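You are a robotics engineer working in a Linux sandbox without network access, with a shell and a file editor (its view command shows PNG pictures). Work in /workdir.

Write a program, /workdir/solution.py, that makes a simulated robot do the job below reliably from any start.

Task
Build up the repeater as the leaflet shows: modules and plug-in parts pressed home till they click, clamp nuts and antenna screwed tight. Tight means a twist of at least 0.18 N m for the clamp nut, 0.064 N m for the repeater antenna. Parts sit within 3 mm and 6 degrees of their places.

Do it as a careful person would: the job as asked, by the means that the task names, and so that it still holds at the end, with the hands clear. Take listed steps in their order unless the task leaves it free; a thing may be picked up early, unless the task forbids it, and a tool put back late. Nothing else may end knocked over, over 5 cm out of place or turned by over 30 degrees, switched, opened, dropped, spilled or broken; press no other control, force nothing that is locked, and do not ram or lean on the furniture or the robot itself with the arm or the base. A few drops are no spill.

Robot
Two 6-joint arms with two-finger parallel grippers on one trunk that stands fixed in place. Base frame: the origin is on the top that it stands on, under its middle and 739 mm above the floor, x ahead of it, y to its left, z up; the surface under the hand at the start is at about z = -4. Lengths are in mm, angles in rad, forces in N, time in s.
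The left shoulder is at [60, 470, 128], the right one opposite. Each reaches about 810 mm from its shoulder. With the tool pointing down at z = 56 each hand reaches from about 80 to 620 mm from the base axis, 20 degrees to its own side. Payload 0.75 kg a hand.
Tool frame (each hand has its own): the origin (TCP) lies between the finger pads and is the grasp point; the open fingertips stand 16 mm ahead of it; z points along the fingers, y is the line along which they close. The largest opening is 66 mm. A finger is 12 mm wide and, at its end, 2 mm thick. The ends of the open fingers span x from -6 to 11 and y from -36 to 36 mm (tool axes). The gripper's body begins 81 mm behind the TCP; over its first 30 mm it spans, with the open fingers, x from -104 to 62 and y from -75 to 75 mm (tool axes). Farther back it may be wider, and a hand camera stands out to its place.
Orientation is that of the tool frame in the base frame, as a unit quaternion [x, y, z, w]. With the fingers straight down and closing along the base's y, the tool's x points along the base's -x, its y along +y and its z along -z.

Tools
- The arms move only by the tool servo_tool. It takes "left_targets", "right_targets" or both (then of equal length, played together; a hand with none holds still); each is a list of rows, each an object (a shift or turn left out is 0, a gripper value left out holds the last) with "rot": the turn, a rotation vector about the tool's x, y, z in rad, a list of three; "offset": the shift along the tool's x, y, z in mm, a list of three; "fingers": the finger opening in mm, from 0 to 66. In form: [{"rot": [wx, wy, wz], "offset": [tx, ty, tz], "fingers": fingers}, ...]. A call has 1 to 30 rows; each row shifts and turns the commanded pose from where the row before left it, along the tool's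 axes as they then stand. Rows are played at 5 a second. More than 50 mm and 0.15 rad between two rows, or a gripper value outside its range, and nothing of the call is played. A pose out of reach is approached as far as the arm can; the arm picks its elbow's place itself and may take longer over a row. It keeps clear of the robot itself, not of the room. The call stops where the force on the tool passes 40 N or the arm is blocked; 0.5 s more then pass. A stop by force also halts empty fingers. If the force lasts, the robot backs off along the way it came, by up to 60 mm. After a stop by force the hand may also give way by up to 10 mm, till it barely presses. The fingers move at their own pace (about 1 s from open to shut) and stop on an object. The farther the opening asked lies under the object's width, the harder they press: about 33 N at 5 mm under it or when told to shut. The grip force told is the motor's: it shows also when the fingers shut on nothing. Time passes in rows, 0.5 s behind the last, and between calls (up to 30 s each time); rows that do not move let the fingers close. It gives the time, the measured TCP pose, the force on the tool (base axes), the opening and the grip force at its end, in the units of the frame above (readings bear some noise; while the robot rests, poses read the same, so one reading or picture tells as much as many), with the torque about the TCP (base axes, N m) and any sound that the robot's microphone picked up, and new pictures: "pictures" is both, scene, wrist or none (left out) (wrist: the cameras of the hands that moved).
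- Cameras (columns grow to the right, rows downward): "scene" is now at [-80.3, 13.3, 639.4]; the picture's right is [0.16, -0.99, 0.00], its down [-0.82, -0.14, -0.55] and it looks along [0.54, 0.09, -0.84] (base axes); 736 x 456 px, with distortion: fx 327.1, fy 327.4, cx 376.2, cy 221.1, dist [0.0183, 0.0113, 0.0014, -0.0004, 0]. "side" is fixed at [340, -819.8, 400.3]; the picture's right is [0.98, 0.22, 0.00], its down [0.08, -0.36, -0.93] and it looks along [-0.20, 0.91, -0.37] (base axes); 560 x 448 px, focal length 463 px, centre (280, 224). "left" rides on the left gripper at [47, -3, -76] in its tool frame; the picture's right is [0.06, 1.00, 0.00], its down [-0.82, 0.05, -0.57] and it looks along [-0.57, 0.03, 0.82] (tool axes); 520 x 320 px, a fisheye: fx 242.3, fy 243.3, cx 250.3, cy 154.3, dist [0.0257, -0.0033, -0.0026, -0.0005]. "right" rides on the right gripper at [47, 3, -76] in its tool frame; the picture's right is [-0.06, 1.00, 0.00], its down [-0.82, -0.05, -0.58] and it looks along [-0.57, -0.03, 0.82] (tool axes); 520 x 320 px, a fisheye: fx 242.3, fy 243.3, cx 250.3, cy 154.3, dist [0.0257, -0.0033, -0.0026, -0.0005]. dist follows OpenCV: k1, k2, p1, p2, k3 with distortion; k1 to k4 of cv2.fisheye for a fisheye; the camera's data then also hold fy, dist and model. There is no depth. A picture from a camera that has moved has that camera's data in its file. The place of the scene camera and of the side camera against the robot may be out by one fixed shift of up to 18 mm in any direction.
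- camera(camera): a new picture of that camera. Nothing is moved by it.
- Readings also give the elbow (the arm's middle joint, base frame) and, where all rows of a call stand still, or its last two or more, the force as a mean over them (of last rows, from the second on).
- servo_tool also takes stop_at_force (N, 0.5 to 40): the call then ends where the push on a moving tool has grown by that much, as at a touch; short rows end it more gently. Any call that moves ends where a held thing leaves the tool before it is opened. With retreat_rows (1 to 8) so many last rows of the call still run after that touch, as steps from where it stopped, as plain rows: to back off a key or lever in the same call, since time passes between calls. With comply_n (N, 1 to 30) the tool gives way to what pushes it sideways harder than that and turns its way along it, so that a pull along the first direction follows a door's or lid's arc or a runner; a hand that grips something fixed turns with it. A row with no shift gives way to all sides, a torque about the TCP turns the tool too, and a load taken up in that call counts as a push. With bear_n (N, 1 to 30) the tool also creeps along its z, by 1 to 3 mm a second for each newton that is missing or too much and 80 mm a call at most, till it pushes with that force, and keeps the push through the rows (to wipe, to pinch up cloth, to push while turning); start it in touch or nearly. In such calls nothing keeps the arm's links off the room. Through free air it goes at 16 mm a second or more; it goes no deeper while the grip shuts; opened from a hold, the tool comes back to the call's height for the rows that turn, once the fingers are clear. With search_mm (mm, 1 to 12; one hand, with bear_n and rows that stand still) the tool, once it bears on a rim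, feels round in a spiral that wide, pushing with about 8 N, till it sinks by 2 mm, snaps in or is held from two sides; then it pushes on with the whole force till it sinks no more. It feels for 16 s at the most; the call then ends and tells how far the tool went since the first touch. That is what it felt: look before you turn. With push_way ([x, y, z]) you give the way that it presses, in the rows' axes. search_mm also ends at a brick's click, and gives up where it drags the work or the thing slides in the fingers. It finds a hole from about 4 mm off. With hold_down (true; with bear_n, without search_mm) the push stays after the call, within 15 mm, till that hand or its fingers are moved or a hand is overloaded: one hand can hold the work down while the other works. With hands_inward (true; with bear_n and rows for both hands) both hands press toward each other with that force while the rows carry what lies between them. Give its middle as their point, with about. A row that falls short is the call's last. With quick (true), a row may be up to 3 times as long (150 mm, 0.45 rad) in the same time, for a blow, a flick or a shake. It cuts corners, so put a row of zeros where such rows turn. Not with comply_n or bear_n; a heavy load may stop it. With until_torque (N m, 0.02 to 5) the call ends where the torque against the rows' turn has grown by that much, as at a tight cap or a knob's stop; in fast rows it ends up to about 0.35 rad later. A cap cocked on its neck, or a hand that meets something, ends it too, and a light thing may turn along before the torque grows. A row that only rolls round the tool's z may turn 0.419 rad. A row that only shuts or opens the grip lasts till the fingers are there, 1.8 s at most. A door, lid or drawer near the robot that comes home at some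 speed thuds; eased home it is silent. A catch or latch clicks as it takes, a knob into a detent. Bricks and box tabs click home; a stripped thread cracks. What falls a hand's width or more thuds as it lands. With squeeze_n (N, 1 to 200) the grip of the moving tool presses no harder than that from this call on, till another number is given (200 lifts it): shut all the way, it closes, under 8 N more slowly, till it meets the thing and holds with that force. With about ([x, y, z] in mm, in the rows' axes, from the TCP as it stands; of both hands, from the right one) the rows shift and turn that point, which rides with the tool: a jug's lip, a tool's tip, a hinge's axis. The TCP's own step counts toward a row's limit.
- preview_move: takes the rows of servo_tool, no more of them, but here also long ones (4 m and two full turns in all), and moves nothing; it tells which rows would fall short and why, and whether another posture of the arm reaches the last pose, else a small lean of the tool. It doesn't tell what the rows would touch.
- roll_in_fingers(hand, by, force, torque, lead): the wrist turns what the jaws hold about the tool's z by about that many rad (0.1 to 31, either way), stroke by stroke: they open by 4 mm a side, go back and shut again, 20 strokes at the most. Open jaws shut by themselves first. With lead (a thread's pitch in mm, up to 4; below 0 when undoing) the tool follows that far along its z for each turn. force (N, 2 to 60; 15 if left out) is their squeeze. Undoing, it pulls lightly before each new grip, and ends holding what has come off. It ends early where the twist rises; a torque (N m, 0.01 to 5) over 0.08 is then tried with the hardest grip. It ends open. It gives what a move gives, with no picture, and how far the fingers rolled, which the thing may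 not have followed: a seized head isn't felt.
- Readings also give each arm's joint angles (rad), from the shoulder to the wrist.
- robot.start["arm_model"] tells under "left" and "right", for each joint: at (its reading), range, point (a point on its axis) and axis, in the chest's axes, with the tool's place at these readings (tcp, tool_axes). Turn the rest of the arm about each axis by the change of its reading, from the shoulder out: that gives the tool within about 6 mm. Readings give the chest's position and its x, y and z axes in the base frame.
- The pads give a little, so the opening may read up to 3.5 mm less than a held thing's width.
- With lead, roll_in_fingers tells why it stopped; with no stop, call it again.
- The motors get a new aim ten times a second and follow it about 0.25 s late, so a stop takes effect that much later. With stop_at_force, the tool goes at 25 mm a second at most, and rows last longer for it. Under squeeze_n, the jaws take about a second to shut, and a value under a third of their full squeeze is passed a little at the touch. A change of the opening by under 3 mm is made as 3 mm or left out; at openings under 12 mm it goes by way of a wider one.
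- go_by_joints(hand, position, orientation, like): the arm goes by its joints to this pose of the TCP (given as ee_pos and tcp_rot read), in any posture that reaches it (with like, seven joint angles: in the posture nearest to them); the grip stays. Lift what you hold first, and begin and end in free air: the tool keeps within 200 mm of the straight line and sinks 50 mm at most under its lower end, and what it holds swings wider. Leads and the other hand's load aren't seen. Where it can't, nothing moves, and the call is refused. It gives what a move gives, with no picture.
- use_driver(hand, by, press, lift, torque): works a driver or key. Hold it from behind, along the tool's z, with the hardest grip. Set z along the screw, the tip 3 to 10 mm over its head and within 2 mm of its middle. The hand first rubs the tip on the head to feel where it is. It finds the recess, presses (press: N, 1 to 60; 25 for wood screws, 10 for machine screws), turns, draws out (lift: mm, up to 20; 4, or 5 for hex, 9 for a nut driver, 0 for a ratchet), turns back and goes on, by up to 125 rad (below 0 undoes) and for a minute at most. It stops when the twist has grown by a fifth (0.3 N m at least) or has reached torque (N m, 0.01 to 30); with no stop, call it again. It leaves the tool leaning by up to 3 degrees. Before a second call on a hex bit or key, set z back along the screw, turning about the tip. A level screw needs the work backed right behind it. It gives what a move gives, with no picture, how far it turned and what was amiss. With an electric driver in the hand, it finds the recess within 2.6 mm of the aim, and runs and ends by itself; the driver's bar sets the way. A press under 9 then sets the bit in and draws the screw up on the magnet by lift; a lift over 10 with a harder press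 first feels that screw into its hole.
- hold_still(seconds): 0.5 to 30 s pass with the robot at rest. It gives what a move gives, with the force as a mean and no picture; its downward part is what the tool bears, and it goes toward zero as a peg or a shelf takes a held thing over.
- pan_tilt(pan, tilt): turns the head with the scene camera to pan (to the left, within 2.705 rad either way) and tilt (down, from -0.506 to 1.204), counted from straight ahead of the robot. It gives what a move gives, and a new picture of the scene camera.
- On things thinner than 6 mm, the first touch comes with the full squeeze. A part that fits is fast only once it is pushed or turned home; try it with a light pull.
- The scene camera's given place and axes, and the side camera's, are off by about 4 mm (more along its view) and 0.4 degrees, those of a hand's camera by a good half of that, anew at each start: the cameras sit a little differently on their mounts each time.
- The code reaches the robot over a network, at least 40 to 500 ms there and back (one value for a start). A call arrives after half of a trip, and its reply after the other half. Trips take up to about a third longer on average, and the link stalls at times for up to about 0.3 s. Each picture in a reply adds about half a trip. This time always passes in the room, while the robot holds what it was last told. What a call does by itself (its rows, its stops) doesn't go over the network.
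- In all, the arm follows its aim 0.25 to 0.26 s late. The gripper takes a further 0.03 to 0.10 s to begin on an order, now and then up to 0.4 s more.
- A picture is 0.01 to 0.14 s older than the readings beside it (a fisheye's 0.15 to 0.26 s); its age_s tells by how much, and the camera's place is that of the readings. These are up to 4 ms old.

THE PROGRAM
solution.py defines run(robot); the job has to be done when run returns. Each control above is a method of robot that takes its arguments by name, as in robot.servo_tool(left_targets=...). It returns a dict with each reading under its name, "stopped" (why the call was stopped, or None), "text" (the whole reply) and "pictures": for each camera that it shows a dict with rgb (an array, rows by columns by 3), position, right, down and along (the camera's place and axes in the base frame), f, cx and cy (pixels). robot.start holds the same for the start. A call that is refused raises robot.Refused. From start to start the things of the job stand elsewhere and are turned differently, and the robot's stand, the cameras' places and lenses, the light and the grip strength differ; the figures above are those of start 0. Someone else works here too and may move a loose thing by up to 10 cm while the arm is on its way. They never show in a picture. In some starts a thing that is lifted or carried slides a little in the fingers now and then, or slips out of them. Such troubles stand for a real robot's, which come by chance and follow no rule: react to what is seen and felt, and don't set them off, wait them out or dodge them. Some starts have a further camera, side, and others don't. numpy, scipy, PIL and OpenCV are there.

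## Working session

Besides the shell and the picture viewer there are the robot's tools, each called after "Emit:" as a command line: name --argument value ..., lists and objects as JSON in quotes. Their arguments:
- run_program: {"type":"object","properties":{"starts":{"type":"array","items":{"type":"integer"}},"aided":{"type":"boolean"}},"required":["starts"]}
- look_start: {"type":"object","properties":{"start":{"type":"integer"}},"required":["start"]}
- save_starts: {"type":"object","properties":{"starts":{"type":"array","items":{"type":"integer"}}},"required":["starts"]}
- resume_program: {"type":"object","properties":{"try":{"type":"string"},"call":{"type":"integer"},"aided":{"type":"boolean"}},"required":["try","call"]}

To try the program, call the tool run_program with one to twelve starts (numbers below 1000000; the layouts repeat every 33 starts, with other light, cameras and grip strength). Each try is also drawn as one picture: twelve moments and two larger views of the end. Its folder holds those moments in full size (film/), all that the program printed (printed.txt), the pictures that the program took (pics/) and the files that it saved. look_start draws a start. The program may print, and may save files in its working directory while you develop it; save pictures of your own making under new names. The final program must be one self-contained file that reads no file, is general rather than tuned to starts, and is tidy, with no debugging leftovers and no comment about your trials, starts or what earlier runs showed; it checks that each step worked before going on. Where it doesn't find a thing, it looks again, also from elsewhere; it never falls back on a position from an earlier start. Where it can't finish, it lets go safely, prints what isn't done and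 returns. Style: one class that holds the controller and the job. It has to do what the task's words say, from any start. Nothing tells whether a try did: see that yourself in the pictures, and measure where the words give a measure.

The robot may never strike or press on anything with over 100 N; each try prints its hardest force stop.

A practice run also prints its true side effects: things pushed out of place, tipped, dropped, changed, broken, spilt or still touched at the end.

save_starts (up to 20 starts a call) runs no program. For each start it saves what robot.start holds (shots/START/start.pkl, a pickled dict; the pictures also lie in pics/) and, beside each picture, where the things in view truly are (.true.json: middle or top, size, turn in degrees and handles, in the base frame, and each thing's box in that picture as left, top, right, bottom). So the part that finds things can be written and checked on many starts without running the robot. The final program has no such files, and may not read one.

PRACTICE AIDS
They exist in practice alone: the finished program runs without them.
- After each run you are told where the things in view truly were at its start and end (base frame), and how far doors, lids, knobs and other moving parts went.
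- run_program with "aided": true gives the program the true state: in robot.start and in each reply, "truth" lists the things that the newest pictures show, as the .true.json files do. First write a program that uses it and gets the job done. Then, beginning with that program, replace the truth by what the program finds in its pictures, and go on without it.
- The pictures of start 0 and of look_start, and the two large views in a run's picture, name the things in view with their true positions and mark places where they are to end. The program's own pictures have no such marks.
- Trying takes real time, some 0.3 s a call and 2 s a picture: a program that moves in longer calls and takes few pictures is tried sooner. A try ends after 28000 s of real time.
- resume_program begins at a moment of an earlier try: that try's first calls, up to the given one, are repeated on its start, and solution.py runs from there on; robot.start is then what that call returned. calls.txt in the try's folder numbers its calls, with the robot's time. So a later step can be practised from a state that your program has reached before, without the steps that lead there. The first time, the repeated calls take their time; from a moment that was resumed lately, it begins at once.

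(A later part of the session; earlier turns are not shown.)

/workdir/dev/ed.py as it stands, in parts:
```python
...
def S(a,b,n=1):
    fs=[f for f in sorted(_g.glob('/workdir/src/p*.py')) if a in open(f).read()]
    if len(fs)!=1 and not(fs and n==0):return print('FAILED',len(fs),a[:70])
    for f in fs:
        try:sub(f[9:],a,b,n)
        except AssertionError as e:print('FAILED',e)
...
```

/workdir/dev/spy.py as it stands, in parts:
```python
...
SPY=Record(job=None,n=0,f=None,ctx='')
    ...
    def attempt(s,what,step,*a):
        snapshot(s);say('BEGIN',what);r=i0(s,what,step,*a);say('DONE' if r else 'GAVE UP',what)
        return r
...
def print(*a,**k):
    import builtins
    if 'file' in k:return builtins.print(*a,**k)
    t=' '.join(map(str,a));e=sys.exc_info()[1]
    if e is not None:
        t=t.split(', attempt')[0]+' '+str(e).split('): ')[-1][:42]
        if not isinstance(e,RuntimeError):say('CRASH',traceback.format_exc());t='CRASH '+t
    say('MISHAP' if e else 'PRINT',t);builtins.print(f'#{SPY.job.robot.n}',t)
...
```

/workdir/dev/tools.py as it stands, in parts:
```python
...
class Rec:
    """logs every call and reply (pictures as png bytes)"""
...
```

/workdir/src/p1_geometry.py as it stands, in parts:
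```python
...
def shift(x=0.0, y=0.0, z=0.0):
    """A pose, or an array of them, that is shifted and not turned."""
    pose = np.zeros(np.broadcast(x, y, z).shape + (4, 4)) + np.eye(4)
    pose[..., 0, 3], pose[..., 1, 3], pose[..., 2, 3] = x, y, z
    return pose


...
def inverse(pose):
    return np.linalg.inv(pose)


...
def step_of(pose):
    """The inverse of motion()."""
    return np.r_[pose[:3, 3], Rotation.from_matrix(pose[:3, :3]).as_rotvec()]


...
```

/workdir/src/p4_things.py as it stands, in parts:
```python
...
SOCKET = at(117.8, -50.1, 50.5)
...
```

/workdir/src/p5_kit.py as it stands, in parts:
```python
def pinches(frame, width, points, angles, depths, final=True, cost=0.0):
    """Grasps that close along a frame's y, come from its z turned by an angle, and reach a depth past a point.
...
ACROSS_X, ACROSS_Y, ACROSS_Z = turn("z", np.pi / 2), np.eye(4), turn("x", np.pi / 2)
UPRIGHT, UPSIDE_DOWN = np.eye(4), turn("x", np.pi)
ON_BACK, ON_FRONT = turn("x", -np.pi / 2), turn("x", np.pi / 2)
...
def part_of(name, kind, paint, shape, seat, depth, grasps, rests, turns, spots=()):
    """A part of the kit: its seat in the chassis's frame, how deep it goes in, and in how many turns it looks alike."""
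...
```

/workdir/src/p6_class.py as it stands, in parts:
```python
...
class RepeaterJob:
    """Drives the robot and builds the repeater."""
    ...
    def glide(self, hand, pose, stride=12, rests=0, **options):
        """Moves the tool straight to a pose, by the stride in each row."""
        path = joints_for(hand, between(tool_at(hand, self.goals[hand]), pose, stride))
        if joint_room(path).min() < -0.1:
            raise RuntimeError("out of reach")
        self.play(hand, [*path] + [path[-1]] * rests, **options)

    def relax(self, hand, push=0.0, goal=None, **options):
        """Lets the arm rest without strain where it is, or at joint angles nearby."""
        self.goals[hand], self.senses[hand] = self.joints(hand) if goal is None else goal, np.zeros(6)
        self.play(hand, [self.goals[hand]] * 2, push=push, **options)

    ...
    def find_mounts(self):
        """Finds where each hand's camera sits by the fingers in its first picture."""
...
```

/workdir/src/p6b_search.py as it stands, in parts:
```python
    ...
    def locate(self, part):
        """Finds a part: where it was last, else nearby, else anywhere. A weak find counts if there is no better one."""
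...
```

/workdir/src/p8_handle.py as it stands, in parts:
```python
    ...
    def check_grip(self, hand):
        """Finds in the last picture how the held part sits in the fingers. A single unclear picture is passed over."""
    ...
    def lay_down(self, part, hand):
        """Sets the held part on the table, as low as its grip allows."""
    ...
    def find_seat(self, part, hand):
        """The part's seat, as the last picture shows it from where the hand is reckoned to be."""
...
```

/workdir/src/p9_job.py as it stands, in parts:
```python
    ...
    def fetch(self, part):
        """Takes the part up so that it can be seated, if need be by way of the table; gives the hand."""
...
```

```bash
cd /workdir; cat src/p5b_find.py
```

```text
RESTING, LEANING = np.array([3, 3, 0.9, 0.01, 0.01, 0.08]), np.array([3, 3, 5, 0.2, 0.2, 0.1])
GRID = 4.0


def glance(view, shape, pose, reach, hiders=(), plane=(EX, EY)):
    """Slides a model in a plane by up to the reach; gives the best agreement with the picture, and its pose."""
    line = outline(sight_of(view, shape, pose, hiders=hiders))
    if len(line.pixels) < 8:
        return 0.0, pose
    pitch = 2.0 / np.median(norm(line.flow[:, 0, :3]))
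    steps = np.arange(-int(reach / pitch), int(reach / pitch) + 1) * pitch
    slides = np.stack(np.meshgrid(steps, steps), -1).reshape(-1, 2) @ plane
    skip = 1 + len(line.pixels) // 90
    scores = agreement(view, line, np.tensordot(slides @ view.pose[:3, :3], line.flow[::skip, :, :3], (1, 2)), skip)
    return scores.max() / (line.weights.sum() + 3) * line.unhidden ** 0.5, shift(*slides[scores.argmax()]) @ pose


def markings(views, part, pose, hiders):
    """How well the painted and the bare spots bear out a module's front and its top, each from -1 to 1."""
    points, normals = place(pose, part.spots[:, :3]), part.spots[:, 3:6] @ pose[:3, :3].T
    votes, counts, bare, axes = 0, 1, chroma((100, 96, 88)), abs(part.spots[:, 4:6])
    for view in views:
        pixels, eye = pixels_of(view, points), view.pose[:3, 3]
        seen = (dot(unit(eye - points), normals) > 0.25) & lookup(view.clear, pixels) & unhidden(eye, points, hiders)
        strength = ((chroma(sample(view.rgb, pixels[None])[0]) - bare) / (chroma(PAINTS[part.paint]) - bare)).real
        votes += seen * np.clip((strength - 0.23) / 0.14, -1, 1) * part.spots[:, 6] @ axes
        counts += seen @ axes
    return votes / counts


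def plainness(views, part, pose):
    """How well the ends of a nut or knob bear out a pose, from -1 to 1: the top is plain, the underside is not."""
    nutlike, votes = part.kind == "nut", [0.0]
    radii, levels, limit = (np.arange(4.8, 10.6, 0.4), (4, 14), 0.05) if nutlike else (np.arange(-6, 7, 3), (0, 17), 0.65)
    spokes = np.outer(np.exp(np.arange(32) * np.pi / 16 * 1j), radii)
    for view in views:
        facing = unit(place(inverse(pose), view.pose[:3, 3]) - part.middle)[2]
        points = place(pose, np.dstack([spokes.real, spokes.imag, np.full(spokes.shape, levels[int(facing > 0)])]))
        level = np.log(sample(view.rgb, pixels_of(view, points)).reshape(8, 4, -1, 3).mean((1, 3)) + 8)
        ripple = np.median((level[:, 4:] + level[:, :-4] - 2 * level[:, 2:-2]).max(1))
        if abs(facing) > 0.55:
            votes.append(np.sign(facing) * np.clip(2 - 2 * ripple / limit, -1, 0.3 if nutlike and abs(facing) > 0.95 else 0.8))
    return max(votes, key=abs)


def credit(view, part, pose, hiders):
    """How far a fit is to be believed: less where the paint doesn't keep to its outline or much is hidden."""
    line = outline(sight_of(view, part.model, pose, hiders=hiders))
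    own = np.isin(line.paints, [PAINT_NAMES.index(part.paint), *TWO_WAY])
    if not own.any():
        return 0.55 * line.unhidden
    inset = np.clip(2.5 * norm(line.flow[own, :1, :3]), 1.5, 4) * line.normals[own]
    found = chroma(sample(view.rgb, line.pixels[own] + np.array([-inset, inset])))
    if PAINTS[part.paint] is None:
        return min(1, 0.3 + np.mean(abs(found[0]) < 0.085)) * line.unhidden ** 0.6
    ratio = found / chroma(PAINTS[part.paint])
    within, beyond = np.mean((abs(np.angle(ratio)) < 0.2) & (abs(ratio) > [[0.35], [0.6]]) & (abs(ratio) < 1.45), 1)
    return min(1, 0.3 + 1.4 * within) * min(1, 1.1 - beyond) * line.unhidden ** 0.2


def refit(views, part, pose, spread, hiders=(), tries=2):
    """The part's pose near a guess; the spread is that of shifts of its middle and of turns about it."""
    middle, back = pose @ shift(*part.middle), shift(*-part.middle)

    def sights_at(x):
        errors = shift(*np.r_[x[6:], 0, 0, 0].reshape(-1, 3).T)
        return [sight_of(view, part.model, nudged(middle, x) @ back, error @ view.pose, hiders)
                for view, error in zip(views, errors)]

    root = np.eye(3 + 3 * len(views))
    root[:6, :6] = np.diag(spread) if np.ndim(spread) == 1 else spread
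    result = fit(sights_at, root, tries)
    result.pose = nudged(middle, result.x) @ back
    return result


def best_of(views, part, poses, reach, spread, hiders=(), plane=(EX, EY), unlikely=lambda pose: 0):
    """Fits from the few poses that look likeliest at a glance at the last view."""
    guesses = sorted((glance(views[-1], part.model, pose, reach, hiders, plane) for pose in poses),
                     key=lambda guess: unlikely(guess[1]) - guess[0])
    return [refit(views, part, pose, spread, hiders, 0) for _, pose in guesses[:3 + len(poses) // 15]]


def unsound(part, pose, supports):
    """Whether the part can't rest so: sunk in the bench, on its pins on the table, or with nothing near under it."""
    skin, middle = place(pose, part.balls[:, :3]), place(pose, part.middle)
    # A module may also stick between the walls of its bay.
    under, lowest = np.r_[middle + (skin - middle) * (1.15 if part.kind == "module" else 0.9), [middle]], skin[:, 2].min()
    borne = lowest - on_top(under, supports)[:, 2] < 6 + BAR_REST * (part.kind == "bar")
    low, high = part.model.boxes[0]
    core = balls_at(pose, np.array(list(itertools.product(*zip(low + 3.5, high - 3.5), [0]))))
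    on_pins = part.kind in FLAT_PLUGS and pose[2, 2] > 0.8
    sunk = any((shape is TABLE and lowest < frame[2, 3] + (9 if on_pins else -3))
               or ((shape is CHASSIS or shape is TRAY) and clearance(core, [(shape, frame)]) < -1) for shape, frame in supports)
    return sunk or not (borne[-1] or (borne[:-1] & borne[-2::-1]).any())


def on_end(part, pose):
    return abs(pose[2, part.size.argmax()]) > 0.8


def propped(part, pose):
    """Poses in which the part leans on something with one of its four sides."""
    pivot = shift(*part.middle)
    poses = np.array([pose @ pivot @ turn("xyz"[axis], angle) @ inverse(pivot)
                      for axis in np.argsort(abs(pose[2, :3]))[:2] for angle in (-0.55, 0.55)])
    levels = place(np.r_[[pose], poses], part.balls[:, :3])[..., 2].min(1)
    return shift(z=0.8 * (levels[0] - levels[1:])) @ poses


def recognise(views, part, feet, reach, hiders=(), guesses=()):
    """The likeliest way for the part to rest near one of some points on its supports, or near a guess.

    The result's belief tells how well the pictures bear it out, and sure whether they tell its ends apart.
    """
    flips, poses = {"module": "xyz", "nut": "x", "knob": "x"}.get(part.kind, ""), []
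    step = np.clip(0.045 * norm(views[-1].pose[:3, 3] - feet[0]) / part.size.max(), 0.05, 0.3)
    for foot, rest in itertools.product(feet, part.rests[::1 + (part.kind in ("module", "knob"))] + part.stands):
        turns = max(len(part.twins) if abs(rest[2, 2]) > 0.9 else 1, 2 if flips else 1)
        poses += list(shift(*foot) @ turn("z", np.arange(0, 6.28 / turns, step)) @ rest)

    def flatness(pose):
        return max(((pose @ part.twins)[:, 2, :3] @ rest[2, :3]).max() for rest in part.rests)

    def unlikely(pose):
        return 0.15 * (part.holder is None and flatness(pose) < 0.7)

    def merit(result):
        result.belief = result.share * max(credit(view, part, result.pose, hiders) for view in views)
        result.belief *= 0.5 if unsound(part, result.pose, hiders) else min(0.3 + result.sought.sum() / 13, 1)
        return result.belief * result.sought.sum() / (result.sought.sum() + 4) - unlikely(result.pose)

    def ends(result):
        if part.kind == "module":
            return markings(views, part, result.pose, hiders)
        return np.full(2, plainness(views, part, result.pose))

    best = max(best_of(views, part, poses, reach, RESTING, hiders, unlikely=unlikely), key=merit)
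    best = max(best, *(refit(views, part, pose, RESTING, hiders) for pose in (*guesses, best.pose)), key=merit)
    if 0.4 * (not guesses) < best.belief < 0.8:
        poses = [*guesses, best.pose, *(propped(part, best.pose) if guesses else ())]
        leaning = max((refit(views, part, pose, LEANING, hiders, 3) for pose in poses), key=merit)
        best = leaning if leaning.belief > best.belief + 0.12 else best
    told = not flips
    if flips:
        body = part.model.boxes[0][:, 2].mean()
        pivot = shift(z=body if tipped(best.pose) else min(part.middle[2], body))
        results = [best] + [refit(views, part, best.pose @ pivot @ turn(axis, np.pi) @ inverse(pivot), RESTING, hiders, 1)
                            for axis in flips]
        best = max(results, key=lambda result: merit(result) + 0.15 * ends(result).sum())
        collared = part.kind == "nut" and tipped(best.pose) and merit(best) > min(map(merit, results)) + 0.08
        told = collared or ends(best).min() > 0.45
    plain = flatness(best.pose) > 0.97 and part.kind != "antenna" and not on_end(part, best.pose)
    best.sure = told and (plain or len(views) > 1)
    return best


def second_opinion(views, part, result, hiders):
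    """The belief in a fit to one view, averaged with how well the three best of these other views bear it out."""
    around = place(result.pose, part.middle) + np.array([[(x, y, 4) for x in (-6, 0, 6)] for y in (-6, 0, 6)])
    views = sorted(views, key=lambda view: -drape(view, around, hiders)[1].sum())[:3]
    check = refit(views, part, result.pose, RESTING, hiders, 0)
    support = (check.found.sum() + 8 * result.share) / (check.sought.sum() + 8)
    return result.belief * (1 + support / result.share) / 2


def on_top(points, supports):
    """The points, raised or lowered to the highest of the (model, pose) supports at each."""
    level = np.full(points.shape[:-1], -np.inf)
    for shape, pose in supports:
        own, flat = place(inverse(pose), points), np.argsort(abs(pose[2, :3]))[:2]
        for box in shape.boxes:
            over = ((own[..., flat] > box[0, flat]) & (own[..., flat] < box[1, flat])).all(-1)
            level[over] = np.maximum(level[over], place(pose, box)[:, 2].max())
    return np.concatenate([points[..., :2], level[..., None]], -1)


def is_over(part, shape, pose):
    """Whether the part's middle is known to lie over a model at a pose."""
    return part.pose is not None and np.isfinite(on_top(place(part.pose, part.middle[None]), [(shape, pose)])).all()


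def lies_on(upper, lower):
    """Whether one part lies higher than another and reaches over it."""
    def overlaps(part, other):
        core = place(part.pose, part.middle + 0.75 * (part.balls[:, :3] - part.middle))
        return np.isfinite(on_top(core, [(other.model, other.pose)])[:, 2]).any()

    return (place(upper.pose, upper.middle)[2] > place(lower.pose, lower.middle)[2] + 2
            and (overlaps(upper, lower) or overlaps(lower, upper)))


def drape(view, ground, hiders):
    """The view's colours on a grid of points, and how much each of them counts."""
    points = place(inverse(view.pose), ground)
    pixels = project(view, points)
    seen = lookup(view.clear, pixels) & (points[..., 2] > 0)
    seen[seen] = unhidden(view.pose[:3, 3], ground[seen], hiders)
    steepness = (view.pose[2, 3] - ground[..., 2]) / norm(points)
    return sample(view.rgb, pixels), np.float32(seen * np.maximum(steepness - 0.3, 0) * (300 / norm(points)) ** 2)


def paint_map(drapes, ground, paint):
    """How much each point of the grid stands out in the paint from its surroundings at the same height."""
    total, tiers = 0, np.rint(ground[..., 2] - ground[..., 2].min())
    gain = np.where((tiers == TRAY_AT[2]) & (paint == "light"), 4, 1)
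    plain = PAINTS[paint] is None or paint in ("beige", "brown")
    for colours, weights in drapes:
        level = np.float32(likeness(colours, paint))
        for tier, limit in itertools.product(np.unique(tiers), (np.inf, 1, 0.5) if plain else ()):
            some = np.float32((tiers == tier) & (weights > 0) & (abs(level) < limit))
            level -= (tiers == tier) * cv2.blur(level * some, (31, 31)) / (cv2.blur(some, (31, 31)) + 1e-4)
        greyness = np.clip(1.8 - 14 * abs(chroma(colours)), 0, 1) if PAINTS[paint] is None else 1
        total += weights * greyness * np.clip(gain * level, 0, 1.5)
    return total / (sum(weights for _, weights in drapes) + 0.01)


def peaks(score, width):
    """The cells that are the highest within a width, the best first."""
    cells = np.argwhere((score == ndimage.maximum_filter(score, width)) & (score > 0.06))
    return [tuple(cell) for cell in cells[np.argsort(-score[tuple(cells.T)])]]


def blobs(image, part, count):
    """The cells of a paint map in which the part's footprint stands out most; thin, longer streaks don't count."""
    width, length = np.sort(part.size)[1:] / 2 / GRID
    x, y = np.mgrid[(slice(-int(length) - 4, int(length) + 5),) * 2]
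    yaws = np.arange(0, np.pi, min(0.2, 0.6 * width / length))[:, None, None]
    along, across = abs(x * np.cos(yaws) + y * np.sin(yaws)), abs(y * np.cos(yaws) - x * np.sin(yaws))
    if part.kind != "module":
        image = image - np.max([cv2.morphologyEx(image, cv2.MORPH_OPEN, np.uint8(line))
                                for line in (along < length + 3.5) & (across < 0.5)], 0)
    score = np.zeros_like(image)
    for out in np.maximum(along - length, across - width):
        inner, ring = out < 0, (out > 1) & (out < 4)
        score = np.maximum(score, cv2.filter2D(image, -1, inner / inner.sum() - 0.8 * ring / ring.sum()))
    return peaks(score, int(width + length) + 1)[:count]


def rings(views, drapes, ground, image, part, count):
    """The cells in which a standing round part shows best by the rim of its top, which may mirror a lamp."""
    total = np.zeros(image.shape)
    for view, (_, weights) in zip(views, drapes):
        seen = weights > 0
        tops = ground[seen] + part.top * EZ
        centres = pixels_of(view, tops)
        for spoke in turn("z", np.arange(0, 360, 30) * DEG)[:, :3, 0]:
            pixels = pixels_of(view, tops + part.size[0] / 2 * spoke)
            slope = lookup(edge_field(view, "any"), pixels) * (unit(pixels - centres) @ [1, -1j])
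            total[seen] += weights[seen] * np.maximum(abs(slope.real) - abs(slope.imag), 0) / 12
    score = total / (sum(weights for _, weights in drapes) + 0.2)
    return peaks(score - cv2.blur(score, (15, 15)) + 0.2 * np.minimum(cv2.blur(image, (5, 5)), 1), 7)[:count]


def find_grip(view, part, tool, grips, expected):
    """How a part sits in the fingers, and whether it has left the grips that it had so far."""
    def merit(result):
        return result.found.sum() / (result.sought.sum() + 8)

    spread = np.kron(np.eye(2), tool[:3, :3]) * [1.5, 0.6, 1.5, 0.012, 0.02, 0.012]
    stays, grip = max(((refit([view], part, tool @ grip, spread), grip) for grip in grips),
                      key=lambda pair: merit(pair[0]) - 0.004 * pair[0].strain ** 2)
    if stays.share > expected - 0.08 and stays.strain < 2.5:
        return stays, False
    x, z, angle = (a.ravel() for a in np.meshgrid(range(-18, 19, 6), range(-12, 25, 6), np.arange(-24, 25, 8) * DEG))
    pivot = tool @ shift(*PAD)
    poses = pivot @ shift(x, 0, z) @ turn("y", angle) @ shift(*-PAD) @ grip
    poses = poses[(abs(place(inverse(poses), pivot[:3, 3]) - part.middle) < part.size / 2 + 7).all(1)]

    def unlikely(pose):
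        step = step_of(inverse(pivot) @ pose @ inverse(grip) @ shift(*PAD))
        return ({"bar": 0.015, "antenna": 0.008}.get(part.kind, 0.004) * norm(step[:3])
                + (1.2 if part.kind == "knob" else 0.4) * norm(step[3:]))

    loose = spread * [2, 1, 2, 1, 2.5, 1]
    slid = best_of([view], part, poses, 3.5, loose, plane=tool[:3, :3:2].T, unlikely=unlikely)
    best = max(stays, *slid, key=lambda result: merit(result) - unlikely(result.pose) + 0.03 * (result is stays))
    if part.kind in FLAT_PLUGS:
        reverse = refit([view], part, best.pose @ shift(z=part.top) @ turn("y", np.pi), loose)
        best = reverse if merit(reverse) > merit(best) + 0.15 else best
    return best, True


def plumbed(view, part, pose, known):
    """The pose, moved along the line of sight to where the part is if it has at most slid down from a known pose."""
    middle = place(pose, part.middle)
    sight, step = unit(middle - view.pose[:3, 3]), place(known, part.middle) - middle
    weighed = sight * (1, 1, 2 if norm(np.cross(sight, step)) < 2.2 else 0.03)
    return shift(*sight * (weighed @ step) / (weighed @ sight)) @ pose
```

```bash
cd /workdir; cat src/p6b_search.py; cat src/p4_things.py; cat dev/tools.py | head -80; cat dev/build.py; ls dev | tr '\n' ' '
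```

```text
    # ------------------------------------------------------------ finding the parts

    def supports(self, part):
        """The wide things that the part may rest on, as (model, pose) pairs."""
        return [(TABLE, self.bench()), *self.hiders()[:2], *self.pads] + [
            (other.model, other.pose) for other in self.parts[:4] if other.pose is not None and other is not part]

    def is_taken(self, part, pose):
        """Whether the part's middle would lie in the body of one that is already fast."""
        fast = [(Record(boxes=other.model.boxes[:1]), other.pose) for other in self.parts if other.seated]
        return clearance(balls_at(pose, np.r_[part.middle, 1][None]), fast) < 0

    def feet(self, part, point):
        """Points near this one at each height at which the part may rest there."""
        around = point + max(0.4 * np.median(part.size), 12) * np.array([0 * EX, EX, -EX, EY, -EY])
        levels = on_top(around, self.supports(part))[:, 2]
        if part.kind == "bar":
            return [at(*point[:2], z) for z in np.unique([levels.max(), *self.bench()[2, 3] + (0, BAR_REST)])]
        stacked = np.maximum(levels, on_top(around, self.hiders(part))[:, 2])
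        return [at(*point[:2], z) for z in np.unique([*levels, stacked[0], stacked.max()])]

    def survey(self):
        """Looks the whole bench over with the head's camera and the hands', each time from other sides."""
        self.park()
        self.command("pan_tilt", pan=0.1, tilt=1.1)
        scene, again = self.last_view("scene"), self.state[BENCH_PLACE].any()
        if again:
            self.register(scene)
        elif not self.find_bench(scene):
            raise RuntimeError("the chassis and the tray are not seen")
        views = []
        for hand, outlooks in OUTLOOKS.items():
            for x, y, bearing in outlooks + again * self.dice.uniform(-50, 50, np.shape(outlooks)):
                views.append(self.look_at([hand], place(self.bench(), at(x, y, 10)), 300, bearing=bearing * DEG))
        for view in filter(None, views):
            view.pose = self.camera_of(view, self.state)
        return [scene, *filter(None, views)]

    def search(self, parts, views):
        """Gives each of these parts the pose that the views bear out best, or else only a trace of where it may be."""
        lasts = {part.name: [] if part.pose is None else [part.pose] for part in parts}
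        for part in parts:
            part.pose = None
        x, y = np.meshgrid(np.arange(-600, 720, GRID), np.arange(-420, 360, GRID))
        ground = on_top(place(self.bench(), np.dstack([x, y, 0 * x])), self.supports(parts[0]))
        parts = sorted(parts, key=lambda part: (part.size.max() < 100, part.holder is None, PAINTS[part.paint] is None,
                                                -part.size.max()))
        for height, group in itertools.groupby(parts, lambda part: 22 if part.size.max() > 100 else 8):
            drapes = [drape(view, ground + height * EZ, self.bodies()[1:]) for view in views]
            for part in group:
                hints = [place(pose, part.middle) for pose in lasts[part.name]]
                hints += [] if part.holder is None else [place(self.tray(), part.holder)]
                hints = [np.unravel_index(norm((ground - point)[..., :2]).argmin(), x.shape) for point in hints]
                others = [(other.model, other.pose) for other in self.parts if other.pose is not None
                          and (PAINTS[part.paint] is None or other.paint == part.paint)]
                image = sum(paint_map(drapes, ground, tint) for tint in part.tints)
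                rounds = rings(views, drapes, ground, image, part, 4) if part.kind in ("nut", "knob") else []
                cells = [(i, j) for i, j in hints + rounds + blobs(image, part, 24)
                         if all(norm(ground[i, j, :2] - point[:2]) > 22 for point in part.ruled_out)
                         and clearance(np.r_[ground[i, j] + height * EZ, 0][None], others) > 2]
                best, part.trace = 0.4, shift(*ground[cells[0]]) @ part.rests[0] if cells else None
                for (rank, (i, j)), choice in itertools.product(enumerate(cells), range(min(len(views), 2))):
                    if best > 0.84 - 0.005 * rank:
                        break
                    view = views[np.argsort([-weights[i - 2:i + 3, j - 2:j + 3].sum() for _, weights in drapes])[choice]]
                    result = recognise([view], part, self.feet(part, ground[i, j]), 1.3 * height, self.hiders(part),
                                       lasts[part.name] if (i, j) in hints[:1] else ())
                    if PAINTS[part.paint] is None and len(views) > 2 and 0.4 < result.belief < 0.8:
                        others = [other for other in views if other is not view]
                        result.belief = second_opinion(others, part, result, self.hiders(part))
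                    merit = result.belief - 0.005 * rank + 0.2 * ((i, j) in hints and result.belief > 0.55)
                    if merit > best and not self.is_taken(part, result.pose):
                        best, part.pose = merit + 0.04, result.pose
                for view in views:
                    view.slopes.clear()

    def take_stock(self):
        """Finds the bench, the parts and the pad that the clamp bar lies on."""
        self.search(self.parts, self.survey())
        for part in self.parts:
            if part.kind == "bar" and part.pose is not None:
                pose = shift(*part.pose[:2, 3], self.bench()[2, 3] + BAR_REST) @ turn("z", heading(part.pose[:2, 0]))
                self.pads = [(BAR_PAD, pose)]

    def inspect(self, part, views):
        """Looks closely at a part, from more sides till it is clear how it lies; gives the belief in that, if any."""
        looks, sides, belief = [], [], 0.0
        standing = self.chassis() @ part.seat @ shift(z=part.proud)
        for count in range(5):
            point = place(part.pose, part.middle)
            toward = unit(min((shoulder - point for shoulder in SHOULDERS.values()), key=norm)) - 1.3 * sum(sides)
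            aslant = max(unit(part.sides @ part.pose[:3, :3].T), key=lambda side: side[:2] @ toward[:2] - 9 * (side[2] < 0.2))
            sides.append(aslant if count or on_end(part, part.pose) else EZ)
            view = self.look_at(HANDS, point, 125 + part.size.max() / 2, sides[-1], without=part)
            if view is None:
                break
            looks.append(view)
            guesses = [pose for pose in (part.pose, standing) if norm(place(pose, part.middle) - point) < 30]
            result = recognise(looks[-3:], part, self.feet(part, point), 14, self.hiders(part), guesses)
            belief = result.belief * (not self.is_taken(part, result.pose))
            if belief < min(0.36 + 0.1 * count, 0.54):
                break
            part.pose = result.pose
            part.sure = result.sure or self.in_seat(part)
            if part.sure and belief > (self.enough_for(part) if count else 0.78):
                self.check_neighbours(part, view)
                return belief
        views += looks[-1:]
        return belief * (belief > 0.56)

    def enough_for(self, part):
        """The belief that settles where a part is. Much on the bench is grey, so a grey part needs more."""
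        return 0.56 if part.sure and (PAINTS[part.paint] or self.in_seat(part)) else 0.68

    def check_neighbours(self, part, view):
        """Brings the poses of the other loose parts in a close view up to date."""
        for other in self.parts:
            if other is part or other.seated or other.pose is None or norm((other.pose - view.pose)[:3, 3]) > 260:
                continue
            last, result = other.pose, refit([view], other, other.pose, RESTING * 1.5, self.hiders(other))
            if result.sought[0] > 20 and result.share > 0.55:
                other.pose = result.pose
            elif result.sought[0] > 20 and result.share < 0.3:
                self.search([other], [view])
                if other.pose is None or norm((other.pose - last)[:3, 3]) > 130:
                    other.pose = last

    def locate(self, part):
        """Finds a part: where it was last, else nearby, else anywhere. A weak find counts if there is no better one."""
        views, last, finds = [], part.pose, [(0.0, None)]

        def confirmed():
            point, belief = place(part.pose, part.middle), self.inspect(part, views)
            if belief > self.enough_for(part):
                part.ruled_out.clear()
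                return True
            part.ruled_out.append(point)
            finds.append((belief, part.pose))
            return False

        def found(tries):
            for _ in range(tries * bool(views)):
                self.search([part], views)
                if part.pose is None or confirmed():
                    return part.pose is not None
            return False

        if last is not None:
            if confirmed():
                return
            if not finds[-1][0]:
                part.ruled_out.pop()
            point = on_top(place(last, part.middle[None]), self.supports(part))[0]
            views += filter(None, [self.look_at(HANDS, point, 260, bearing=bearing) for bearing in (-1.6, 1.6)])
            if found(2):
                return
        views = self.survey()
        if found(2):
            return
        self.search([other for other in self.parts if not other.seated], views)
        if not found(3):
            part.ruled_out = part.ruled_out[2:] if part.pose is not None else []
            _, part.pose = max(finds, key=lambda find: find[0])
            if part.pose is None:
                raise RuntimeError("it is not seen")

# ---------------------------------------------------------------- the bench and the kit
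# The bench's frame and the chassis's lie on the table under the chassis: x to the right, y to the rear.

def at(x, y, z):
    return np.array([x, y, z], float)


BAYS = {"red": -78, "blue": -26, "green": 26, "yellow": 78}
BAY_FLOOR, CHASSIS_TOP, MODULE_TOP, STUD_TOP = 12.0, 40.0, 72.0, 88.3
POST_X, POST_Y, BAR_REST = 116.0, 46.0, 12.0
SOCKET = at(117.8, -50.1, 50.5)
TRAY_AT = at(300, 10, 18)


def chassis_model():
    pieces = [solid((-136, y - 7, 0), (136, y + 7, CHASSIS_TOP - 0.6)) for y in (-68.5, 67.5)]
    ribs = np.r_[-136, np.add.outer(list(BAYS.values()), (-16.8, 16.8)).ravel(), 136]
    pieces += [solid((a, -75, 0), (b, 75, CHASSIS_TOP - 0.6)) for a, b in ribs.reshape(-1, 2)]
    for paint, x in BAYS.items():
        pieces += [oblong(at(x, -0.9, CHASSIS_TOP - 0.5), 33.7, 122.1, "dark"), oblong(at(x, 0, 13), 8.5, 60.5, "light"),
                   oblong(at(x, -75.6, 32.5), 32.4, 9.1, paint, up=EZ)]
    for x in (-POST_X, POST_X):
        pieces += [disc(at(x, POST_Y, MODULE_TOP + 0.3), 14.1, "light"),
                   solid((x - 6, POST_Y - 6, 0), (x + 6, POST_Y + 6, MODULE_TOP)),
                   solid((x - 2.3, POST_Y - 2.3, 0), (x + 2.3, POST_Y + 2.3, STUD_TOP))]
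    return model(*pieces, disc(SOCKET, 18.2, "light"), solid(SOCKET - (8, 8, 12), SOCKET + (8, 8, 0)),
                 solid(SOCKET - (2.5, 2.5, 0), SOCKET + (2.5, 2.5, 9)), solid((-136, -75, 0), (136, 75, BAY_FLOOR - 0.5)))


def tray_model():
    pieces = [oblong(TRAY_AT, 240, 209.8, "light"), solid(TRAY_AT - (120, 105, 18), TRAY_AT + (120, 105, 0))]
    pieces += [disc(TRAY_AT + (x + dx, -80.1, 0), 6.7, "dark") for x in (-90, -30, 30) for dx in (-17, 17)]
    pieces += [oblong(TRAY_AT + (x, -27, 0), 14.1, 7, "dark") for x in (-90, -30, 30, 90)]
    return model(*pieces, *(oblong(TRAY_AT + (x, 26, 0), 22.2, 5, "dark") for x in (-90, -30)))


def fingers_model(width):
    """The edges of the fingers that their own camera sees against what lies behind."""
    edges = []
    for ends in ([(14.84, 15, -14), (8.58, 2.53, 16.37)], [(8.58, 0, 16.37), (-1.09, 0, 16.38)],
                 [(-1.09, 0, 16.38), (-17.57, 4.48, -30)]):
        ends = np.array(ends) + width / 2 * EY
        edges += [strokes(*pair, 0 * EX, 0 * EX, "dark", spacing=1.5) for pair in (ends, ends[::-1] * (1, -1, 1))]
    return Record(edges=np.vstack(edges), screens=[], mirrors=())


CHASSIS, TRAY = chassis_model(), tray_model()
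BAR_PAD = model(solid((-88, -16, -BAR_REST), (88, 16, -1)))
TABLE = model(solid((-1500, -1500, -100), (1500, 1500, 0)))
ROOM = model(solid((-800, -900, 0), (-600, 500, 900)), solid((-800, 362, 0), (1500, 600, 900)))
OTHER_KIT = model(solid((485, -48, 0), (730, 92, 22)), solid((485, -85, 15), (730, 115, 50)),
                  solid((640, -90, 0), (730, 110, 90)), solid((715, -150, 0), (1400, 400, 330)))
LEAFLET = model(solid((-215, 0, -120), (215, 300, 0)))
LEAFLET_AT = shift(0, 152, 0) @ turn("x", 56 * DEG)
STAND = model(solid((-50, -50, 0), (50, 50, 60)), solid((-25, -58, 0), (25, 58, 45)), solid((-58, -25, 0), (58, 25, 45)),
              solid((-200, -30, 0), (28, 30, 200)), solid((-250, -60, 200), (0, 60, 720)),
              *(solid((-200, y - 106, -20), (60, y + 106, 80)) for y in (-470, 470)))
ARM_BASE = model(*(solid((-x, -y, -20), (x, y, z)) for x, y, z in ((104, 43, 80), (43, 104, 80), (58, 24, 200), (24, 58, 200))))
ARM_BASES = [(ARM_BASE, shift(*shoulder[:2]) @ turn("z", angle)) for shoulder in SHOULDERS.values() for angle in (0, np.pi / 4)]
# dev helpers; needs the names of the solution in the same namespace
import pickle,json,time,sys,os,traceback
sys.path.insert(0,'/workdir/dev')
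from mont import mont
np.set_printoptions(precision=2,suppress=True,linewidth=200)
U=np.array([1,1,1,57.3,57.3,57.3])
def loadpic(path):
    d=json.load(open(path.replace('.png','.json'))); d['rgb']=cv2.imread(path)[...,::-1].copy(); return d
def draw(sights,sc=2,crop=None,gamma=.75,text=None):
    v=sights[0].view;im=(255*(np.clip(v.rgb[...,::-1],0,255)/255)**gamma).astype(np.uint8)
    im=cv2.resize(im,None,fx=sc,fy=sc,interpolation=cv2.INTER_CUBIC);allp=[]
    for s in sights:
        l=outline(s)
        if not len(l.pixels):continue
        g,c=find_edges(v,l,np.full(len(l.pixels),2.5));allp.append(l.pixels)
        for p,gg,cc in zip(l.pixels,g,c):
            q=((p+.5)*sc-.5)*4
            cv2.circle(im,(int(q[0]),int(q[1])),4,(0,255,0) if cc>.5 and abs(gg)<1.2 else (0,255,255) if cc>.5 else (0,0,255),-1,cv2.LINE_AA,2)
    if crop:
        c=(allp[0].mean(0)*sc).astype(int) if allp else np.array(im.shape[1::-1])//2
        w,h=(crop,crop) if np.isscalar(crop) else crop
        x=int(np.clip(c[0]-w//2,0,max(im.shape[1]-w,0)));y=int(np.clip(c[1]-h//2,0,max(im.shape[0]-h,0)));im=im[y:y+h,x:x+w].copy()
    if text: cv2.putText(im,text,(4,14),0,.45,(0,0,0),3);cv2.putText(im,text,(4,14),0,.45,(255,255,255),1)
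    return im
def truth(s):
    return json.load(open(f'/workdir/shots/{s}/pics/000_scene.true.json'))['things']
class Rec:
    """logs every call and reply (pictures as png bytes)"""
    def __init__(s,robot):
        s.r=robot;s.start=robot.start;s.Refused=robot.Refused;s.f=open('log.pkl','wb');s.n=0;s.last=robot.start;s.put('start',{},robot.start)
        s.out=open('dbg.txt','w');s.truth=robot.start.get('truth')
    def say(s,*a):
        print(f"#{s.n} {s.last['time_s']:.0f}",*a,file=s.out,flush=True)
    def put(s,name,kw,r):
        r=dict(r);r['pictures']={c:dict(p,rgb=cv2.imencode('.png',np.asarray(p['rgb'],np.uint8))[1]) for c,p in (r.get('pictures') or {}).items()}
        pickle.dump((name,kw,r),s.f);s.f.flush()
    def __getattr__(s,name):
        def f(**kw):
            try:r=getattr(s.r,name)(**kw)
            except s.r.Refused as e:
                s.say('REFUSED',name,e);s.put(name,kw,{'refused':str(e)});raise
            s.n+=1;s.last=r if 'time_s' in r else s.last;s.put(name,kw,r)
            if r.get('pictures'):s.truth=r.get('truth')
            ex=[l for l in r['text'].split('\n') if l.strip() and not l.startswith(('time_s','left_','right_','chest','head pan','left joints allow','right joints allow','stops so far'))]
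            if ex or r['stopped']:s.say(f"   {name}:",str(r['stopped'])[:60],'|',' / '.join(ex)[:500])
            return r
        return f
def readlog(run):
    f=open(f'/workdir/runs/{run}/log.pkl','rb');L=[]
    while True:
        try:n,kw,r=pickle.load(f)
        except EOFError:return L
        L.append((n,kw,r))
def pic(r,c):
    return dict(r['pictures'][c],rgb=cv2.imdecode(r['pictures'][c]['rgb'],1))
def slim(v):
    return dict(vars(v),rgb=cv2.imencode('.png',np.clip(v.rgb+.5,0,255).astype(np.uint8))[1],clear=cv2.imencode('.png',v.clear.astype(np.uint8))[1],slopes={})
def fat(d):
    v=Record(**{'leniency':.5 if d.get('lenient') else .3,**d})
    if v.rgb.ndim<3:v.rgb=cv2.imdecode(v.rgb,1);v.clear=cv2.imdecode(v.clear,0)>0
    v.clear=v.clear.copy();v.rgb=v.rgb.astype(np.float32);v.slopes={};return balanced(v) if vars(v).pop('soft',1) is None else v
def readspy(run):
    f=open(f'/workdir/runs/{run}/spy.pkl','rb');L=[]
    while True:
        try:L.append(pickle.load(f))
        except EOFError:return L
def restore(j,path):
    d=pickle.load(open('/workdir/runs/'+path,'rb'))
    for p,q,h in zip(j.parts,d.pop('parts'),d.pop('held')):
        vars(p).update(q)
        if h:j.held=p
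    vars(j).update(d)
    if len(j.state)<34:j.state=np.r_[j.state,0,0,0];j.doubt=np.pad(j.doubt,(0,3))+np.diag(np.r_[np.zeros(31),1e-2,1e-2,1e-6])
# build.py [tail.py]: writes solution.py = src/* (+ a dev tail)
import glob,sys
def text(): return ''.join(open(f).read() for f in sorted(glob.glob('/workdir/src/p*.py')))
if __name__=='__main__':
    t=text()
    for f in sys.argv[1:]: t+='\n\n'+open(f).read()
    compile(t,'solution.py','exec');open('/workdir/solution.py','w').write(t);print(len(t.split('\n')),'lines')
__pycache__ ant.py ant2.py at.py audit.py bA.py bB.py bC.py bD.py bG.py bP.py bR.py bR2.py bR3.py bS.py bS2.py bU.py bUs.py bV.py ba.pkl ba.py bench.py benches.pkl build.py col.py core.py cr.py crop.py dims.py dims2.py dims3.py dims4.py drags.py dyn.py dyn2.py dyn3.py dyn4.py e1.py e2.py e3.py e4.py e5.py e6.py e7.py e8.py ed.py ends.py fake.py fin.py fing.py fing2.py fing3.py geo.py geo1.py geo2.py geo3.py geo4.py gs.py harness.py held.pkl kin.py kin1.py kin2.py kin3.py knobs.py lag.py land.py lands.py lands2.py lands3.py lg.sh lint.py mkS.py mont.py mov.py mp.py mz.py near.py nut2.py nuts.py ortho.py ov.py pics.py plot.py poses.pkl recs.py s346.pkl scenecams.pkl spy.py states.pkl sum.py t1.py t10.py t100.py t101.py t102.py t103.py t11.py t12.py t13.py t14.py t15.py t16.py t17.py t18.py t19.py t2.py t20.py t21.py t22.py t23.py t24.py t25.py t26.py t27.py t28.py t29.py t3.py t30.py t31.py t32.py t33.py t34.py t35.py t36.py t37.py t38.py t39.py t4.py t40.py t41.py t42.py t43.py t44.py t45.py t46.py t47.py t48.py t49.py t5.py t50.py t51.py t52.py t6.py t60.py t61.py t62.py t63.py t64.py t65.py t66.py t67.py t68.py t69.py t7.py t70.py t71.py t72.py t73.py t74.py t75.py t8.py t80.py t81.py t82.py t83.py t84.py t85.py t86.py t9.py t90.py t91.py t92.py t93.py tilts.py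 tools.py touch.py tr.py turns.py u1.py u2.py u3.py u4.py u5.py why.py x1.py x2.py x3.py x4.py x5.py x6.py x7.py zoom.py 
```

```bash
cd /workdir/dev; cat ed.py; cat > e9.py <<'EOF'
from ed import *
S('''        seat = self.find_seat(part, hand)
        tool = inverse(seat) @ self.tool(hand)
        miss = step_of(tool @ self.grip)
''','''        hanging, seat = self.grip, self.find_seat(part, hand)
        tool = inverse(seat) @ self.tool(hand)
        miss = step_of(tool @ self.grip)
''')
S('''            entered = off < 4 and -3 < miss[2] - part.proud < max(5.5 - 1.5 * off, 2.7)
''','''            # Its foot is hard to see against the chassis, so it has to be low enough by the grip seen in the air too.
            entered = off < 4 and -3 < max(miss[2], (tool @ hanging)[2, 3]) - part.proud < max(5.5 - 1.5 * off, 2.7)
''')
S('''            self.glide(hand, shift(z=8) @ self.tool(hand), 3)
''','''            self.glide(hand, shift(z=8) @ self.tool(hand), 3)
            if part.kind == "antenna":
                self.relax(hand, pictures="wrist")
                self.check_grip(hand)
''')
EOF
python e9.py; cat ant2.py; cat x7.py; cat lg.sh
```

```text
def sub(f,a,b,n=1):
    f='/workdir/'+f if '/' in f else __import__('glob').glob(f'/workdir/src/{f}_*.py')[0]
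    t=open(f).read();assert t.count(a)>=1,('missing',a[:60]);assert n==0 or t.count(a)==n,(t.count(a),a[:60]);open(f,'w').write(t.replace(a,b))
def swap(f,name,new):
    """replace def name (function or method) by new text"""
    import re
    f='/workdir/'+f if '/' in f else __import__('glob').glob(f'/workdir/src/{f}_*.py')[0]
    L=open(f).read().split('\n');i=[k for k,l in enumerate(L) if re.match(rf'(    )?def {name}\(',l)];assert len(i)==1,(name,i);i=i[0]
    ind=len(L[i])-len(L[i].lstrip());k=i+1
    while k<len(L) and (not L[k].strip() or len(L[k])-len(L[k].lstrip())>ind):k+=1
    while not L[k-1].strip():k-=1
    new=new.strip('\n').split('\n') if new.strip() else []
    if not new:
        while k<len(L)-1 and not L[k].strip():k+=1
    open(f,'w').write('\n'.join(L[:i]+new+L[k:]))
import glob as _g
def S(a,b,n=1):
    fs=[f for f in sorted(_g.glob('/workdir/src/p*.py')) if a in open(f).read()]
    if len(fs)!=1 and not(fs and n==0):return print('FAILED',len(fs),a[:70])
    for f in fs:
        try:sub(f[9:],a,b,n)
        except AssertionError as e:print('FAILED',e)
def W(name,new):
    fs=[f for f in _g.glob('/workdir/src/p*.py') if f'def {name}(' in open(f).read()]
    if len(fs)!=1:return print('FAILED',name)
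    swap(fs[0][9:],name,new)
from bench import *
np.set_printoptions(precision=1,suppress=True)
D=[]
for run in runs(sys.argv[1]):
    S=[(t,n,e) for t,n,e in readspy(run) if e.get('name')=='antenna']
    G={n:e for t,n,e in S if t=='grip'}
    name='';ns=[];last=None
    for l in open(f'/workdir/runs/{run}/dbg.txt'):
        m=re.match(r'#(\d+) \d+ +(.*)',l)
        if not m:continue
        n,s=int(m[1]),m[2]
        if s.startswith('BEGIN'):name=s[6:].strip()
        if 'antenna' not in name:continue
        if s.startswith('PLAN'):ns=[];tilt=re.search(r'>(-?\d+)',s)[1]
        if s.startswith(('grip','SLID')):ns.append(n)
        if s.startswith('miss'):
            v=np.array([float(x) for x in re.findall(r'-?\d+\.?\d*',s)]);e=G[n]
            H=[v[2]+(e['tool']@inverse(G[k]['tool'])@G[k]['out']-e['out'])[2,3] for k in ns[:3]]
            H0=v[2]+(e['tool']@G[ns[0]]['grip']-e['out'])[2,3]
            last=dict(run=run[-3:],n=n,tilt=tilt,IN=' IN ' in s,off=norm(v[:2]),h=v[2],H0=H0,H=H,f=v[8],lag=v[-1],fell=False);D.append(last)
        if s.startswith('check_seat') and last and float(s.split()[1].split('/')[0])<.45:last['fell']=True
pickle.dump(D,open('/tmp/ant2.pkl','wb'))
for d in sorted(D,key=lambda d:d['H'][2]):
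    if d['H'][2]>4.6 or d['fell'] or not d['IN']:print(d['run'],d['n'],d['tilt'],'IN ' if d['IN'] else 'out','FELL'*d['fell'],'off %.1f h %.1f pick %.1f'%(d['off'],d['h'],d['H0']),np.array(d['H']),'f',d['f'])
I=[d for d in D if d['IN'] and not d['fell'] and d['tilt']=='-15']
for k,f in dict(h=lambda d:d['h'],pick=lambda d:d['H0'],hover=lambda d:d['H'][2],hover1=lambda d:d['H'][1]).items():print(k,np.percentile([f(d) for d in I],[0,10,50,90,100]))
RESUME='022_start210/snap/642.pkl'
def run(robot):
    robot=Rec(robot);j=SPY.job=RepeaterJob(robot);restore(j,RESUME)
    part=[p for p in j.parts if not p.seated][0];hand=j.fetch(part)
    for off in [(0,0),(2,0),(-2,1.5),(0,-3),(3,3)]:
        seat=j.hover(part,hand)
        above,near=seat@shift(*off,part.depth+np.array([4,1]))@inverse(j.grips[0])
        j.glide(hand,above,2);j.glide(hand,near,1.2,1);T0=j.tool(hand);t0=j.reading['time_s']
        j.command('servo_tool',**{hand+'_targets':[{}]*3},bear_n=4,search_mm=5,push_way=(-T0[2,:3]).tolist(),pictures='wrist')
        say('SEARCHED',off,(j.tool(hand)-T0)[:3,3]@seat[:3,:3],F(j,hand),j.reading['time_s']-t0)
        aim=np.array(off,float);j.landing(part,hand,part.depth)
        T1=j.tool(hand);j.command('servo_tool',**{hand+'_targets':[{}]*3});say('still',(j.tool(hand)-T1)[:3,3],F(j,hand))
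        if j.clicked:break
        j.take_aim(hand);say('aimed',(j.tool(hand)-T1)[:3,3],F(j,hand))
        j.glide(hand,shift(z=25)@j.tool(hand),3)
#!/bin/bash
# lg.sh RUN FROM TO [exclude-regex]
awk -F'[# ]' -v a=$2 -v b=$3 '$2>=a && $2<=b' /workdir/runs/$1/dbg.txt | grep -v -E "${4:-SNAP|register True}" | sed 's/  */ /g;s/\[ /[/g;s/ \]/]/g' | cut -c1-${W:-140}
```

```bash
cd /workdir/dev; cat > e9.py <<'EOF'
from ed import *
S('''    part = part_of("antenna", "antenna", "dark", shape, SOCKET, 9, grasps, [ON_BACK], 24)
''','''    part = part_of("antenna", "antenna", "dark", shape, SOCKET, 9, grasps, [ON_BACK, UPRIGHT], 24)
''')
S('''    grasps = [pinches(ACROSS_X, 12, [(0, 0, 60), (0, 0, 45)], range(-75, 76, 15), [3])]
''','''    grasps = [pinches(ACROSS_X, 12, [(0, 0, 60), (0, 0, 45)], [angle], [3], final=abs(angle) < 40) for angle in range(-75, 76, 15)]
''')
EOF
python e9.py
cat > x8.py <<'EOF'
RESUME=None
def run(robot):
    robot=Rec(robot);j=SPY.job=RepeaterJob(robot)
    j.find_mounts();j.attempt('look',j.take_stock)
    part=j.parts[-1]
    def drop(part):
        j.locate(part);hand=j.fetch(part);j.lay_down(part,hand)
    j.attempt('drop',drop,part)
    j.attempt(part.name,j.install,part)
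    j.attempt('withdrawing',j.withdraw)
    print('seated',part.seated)
EOF
cd ..; python dev/build.py && python dev/lint.py | grep -v "unused local"; python dev/build.py dev/spy.py dev/x8.py
```

```text
2245 lines
unused top run
longest line 132
2374 lines
```

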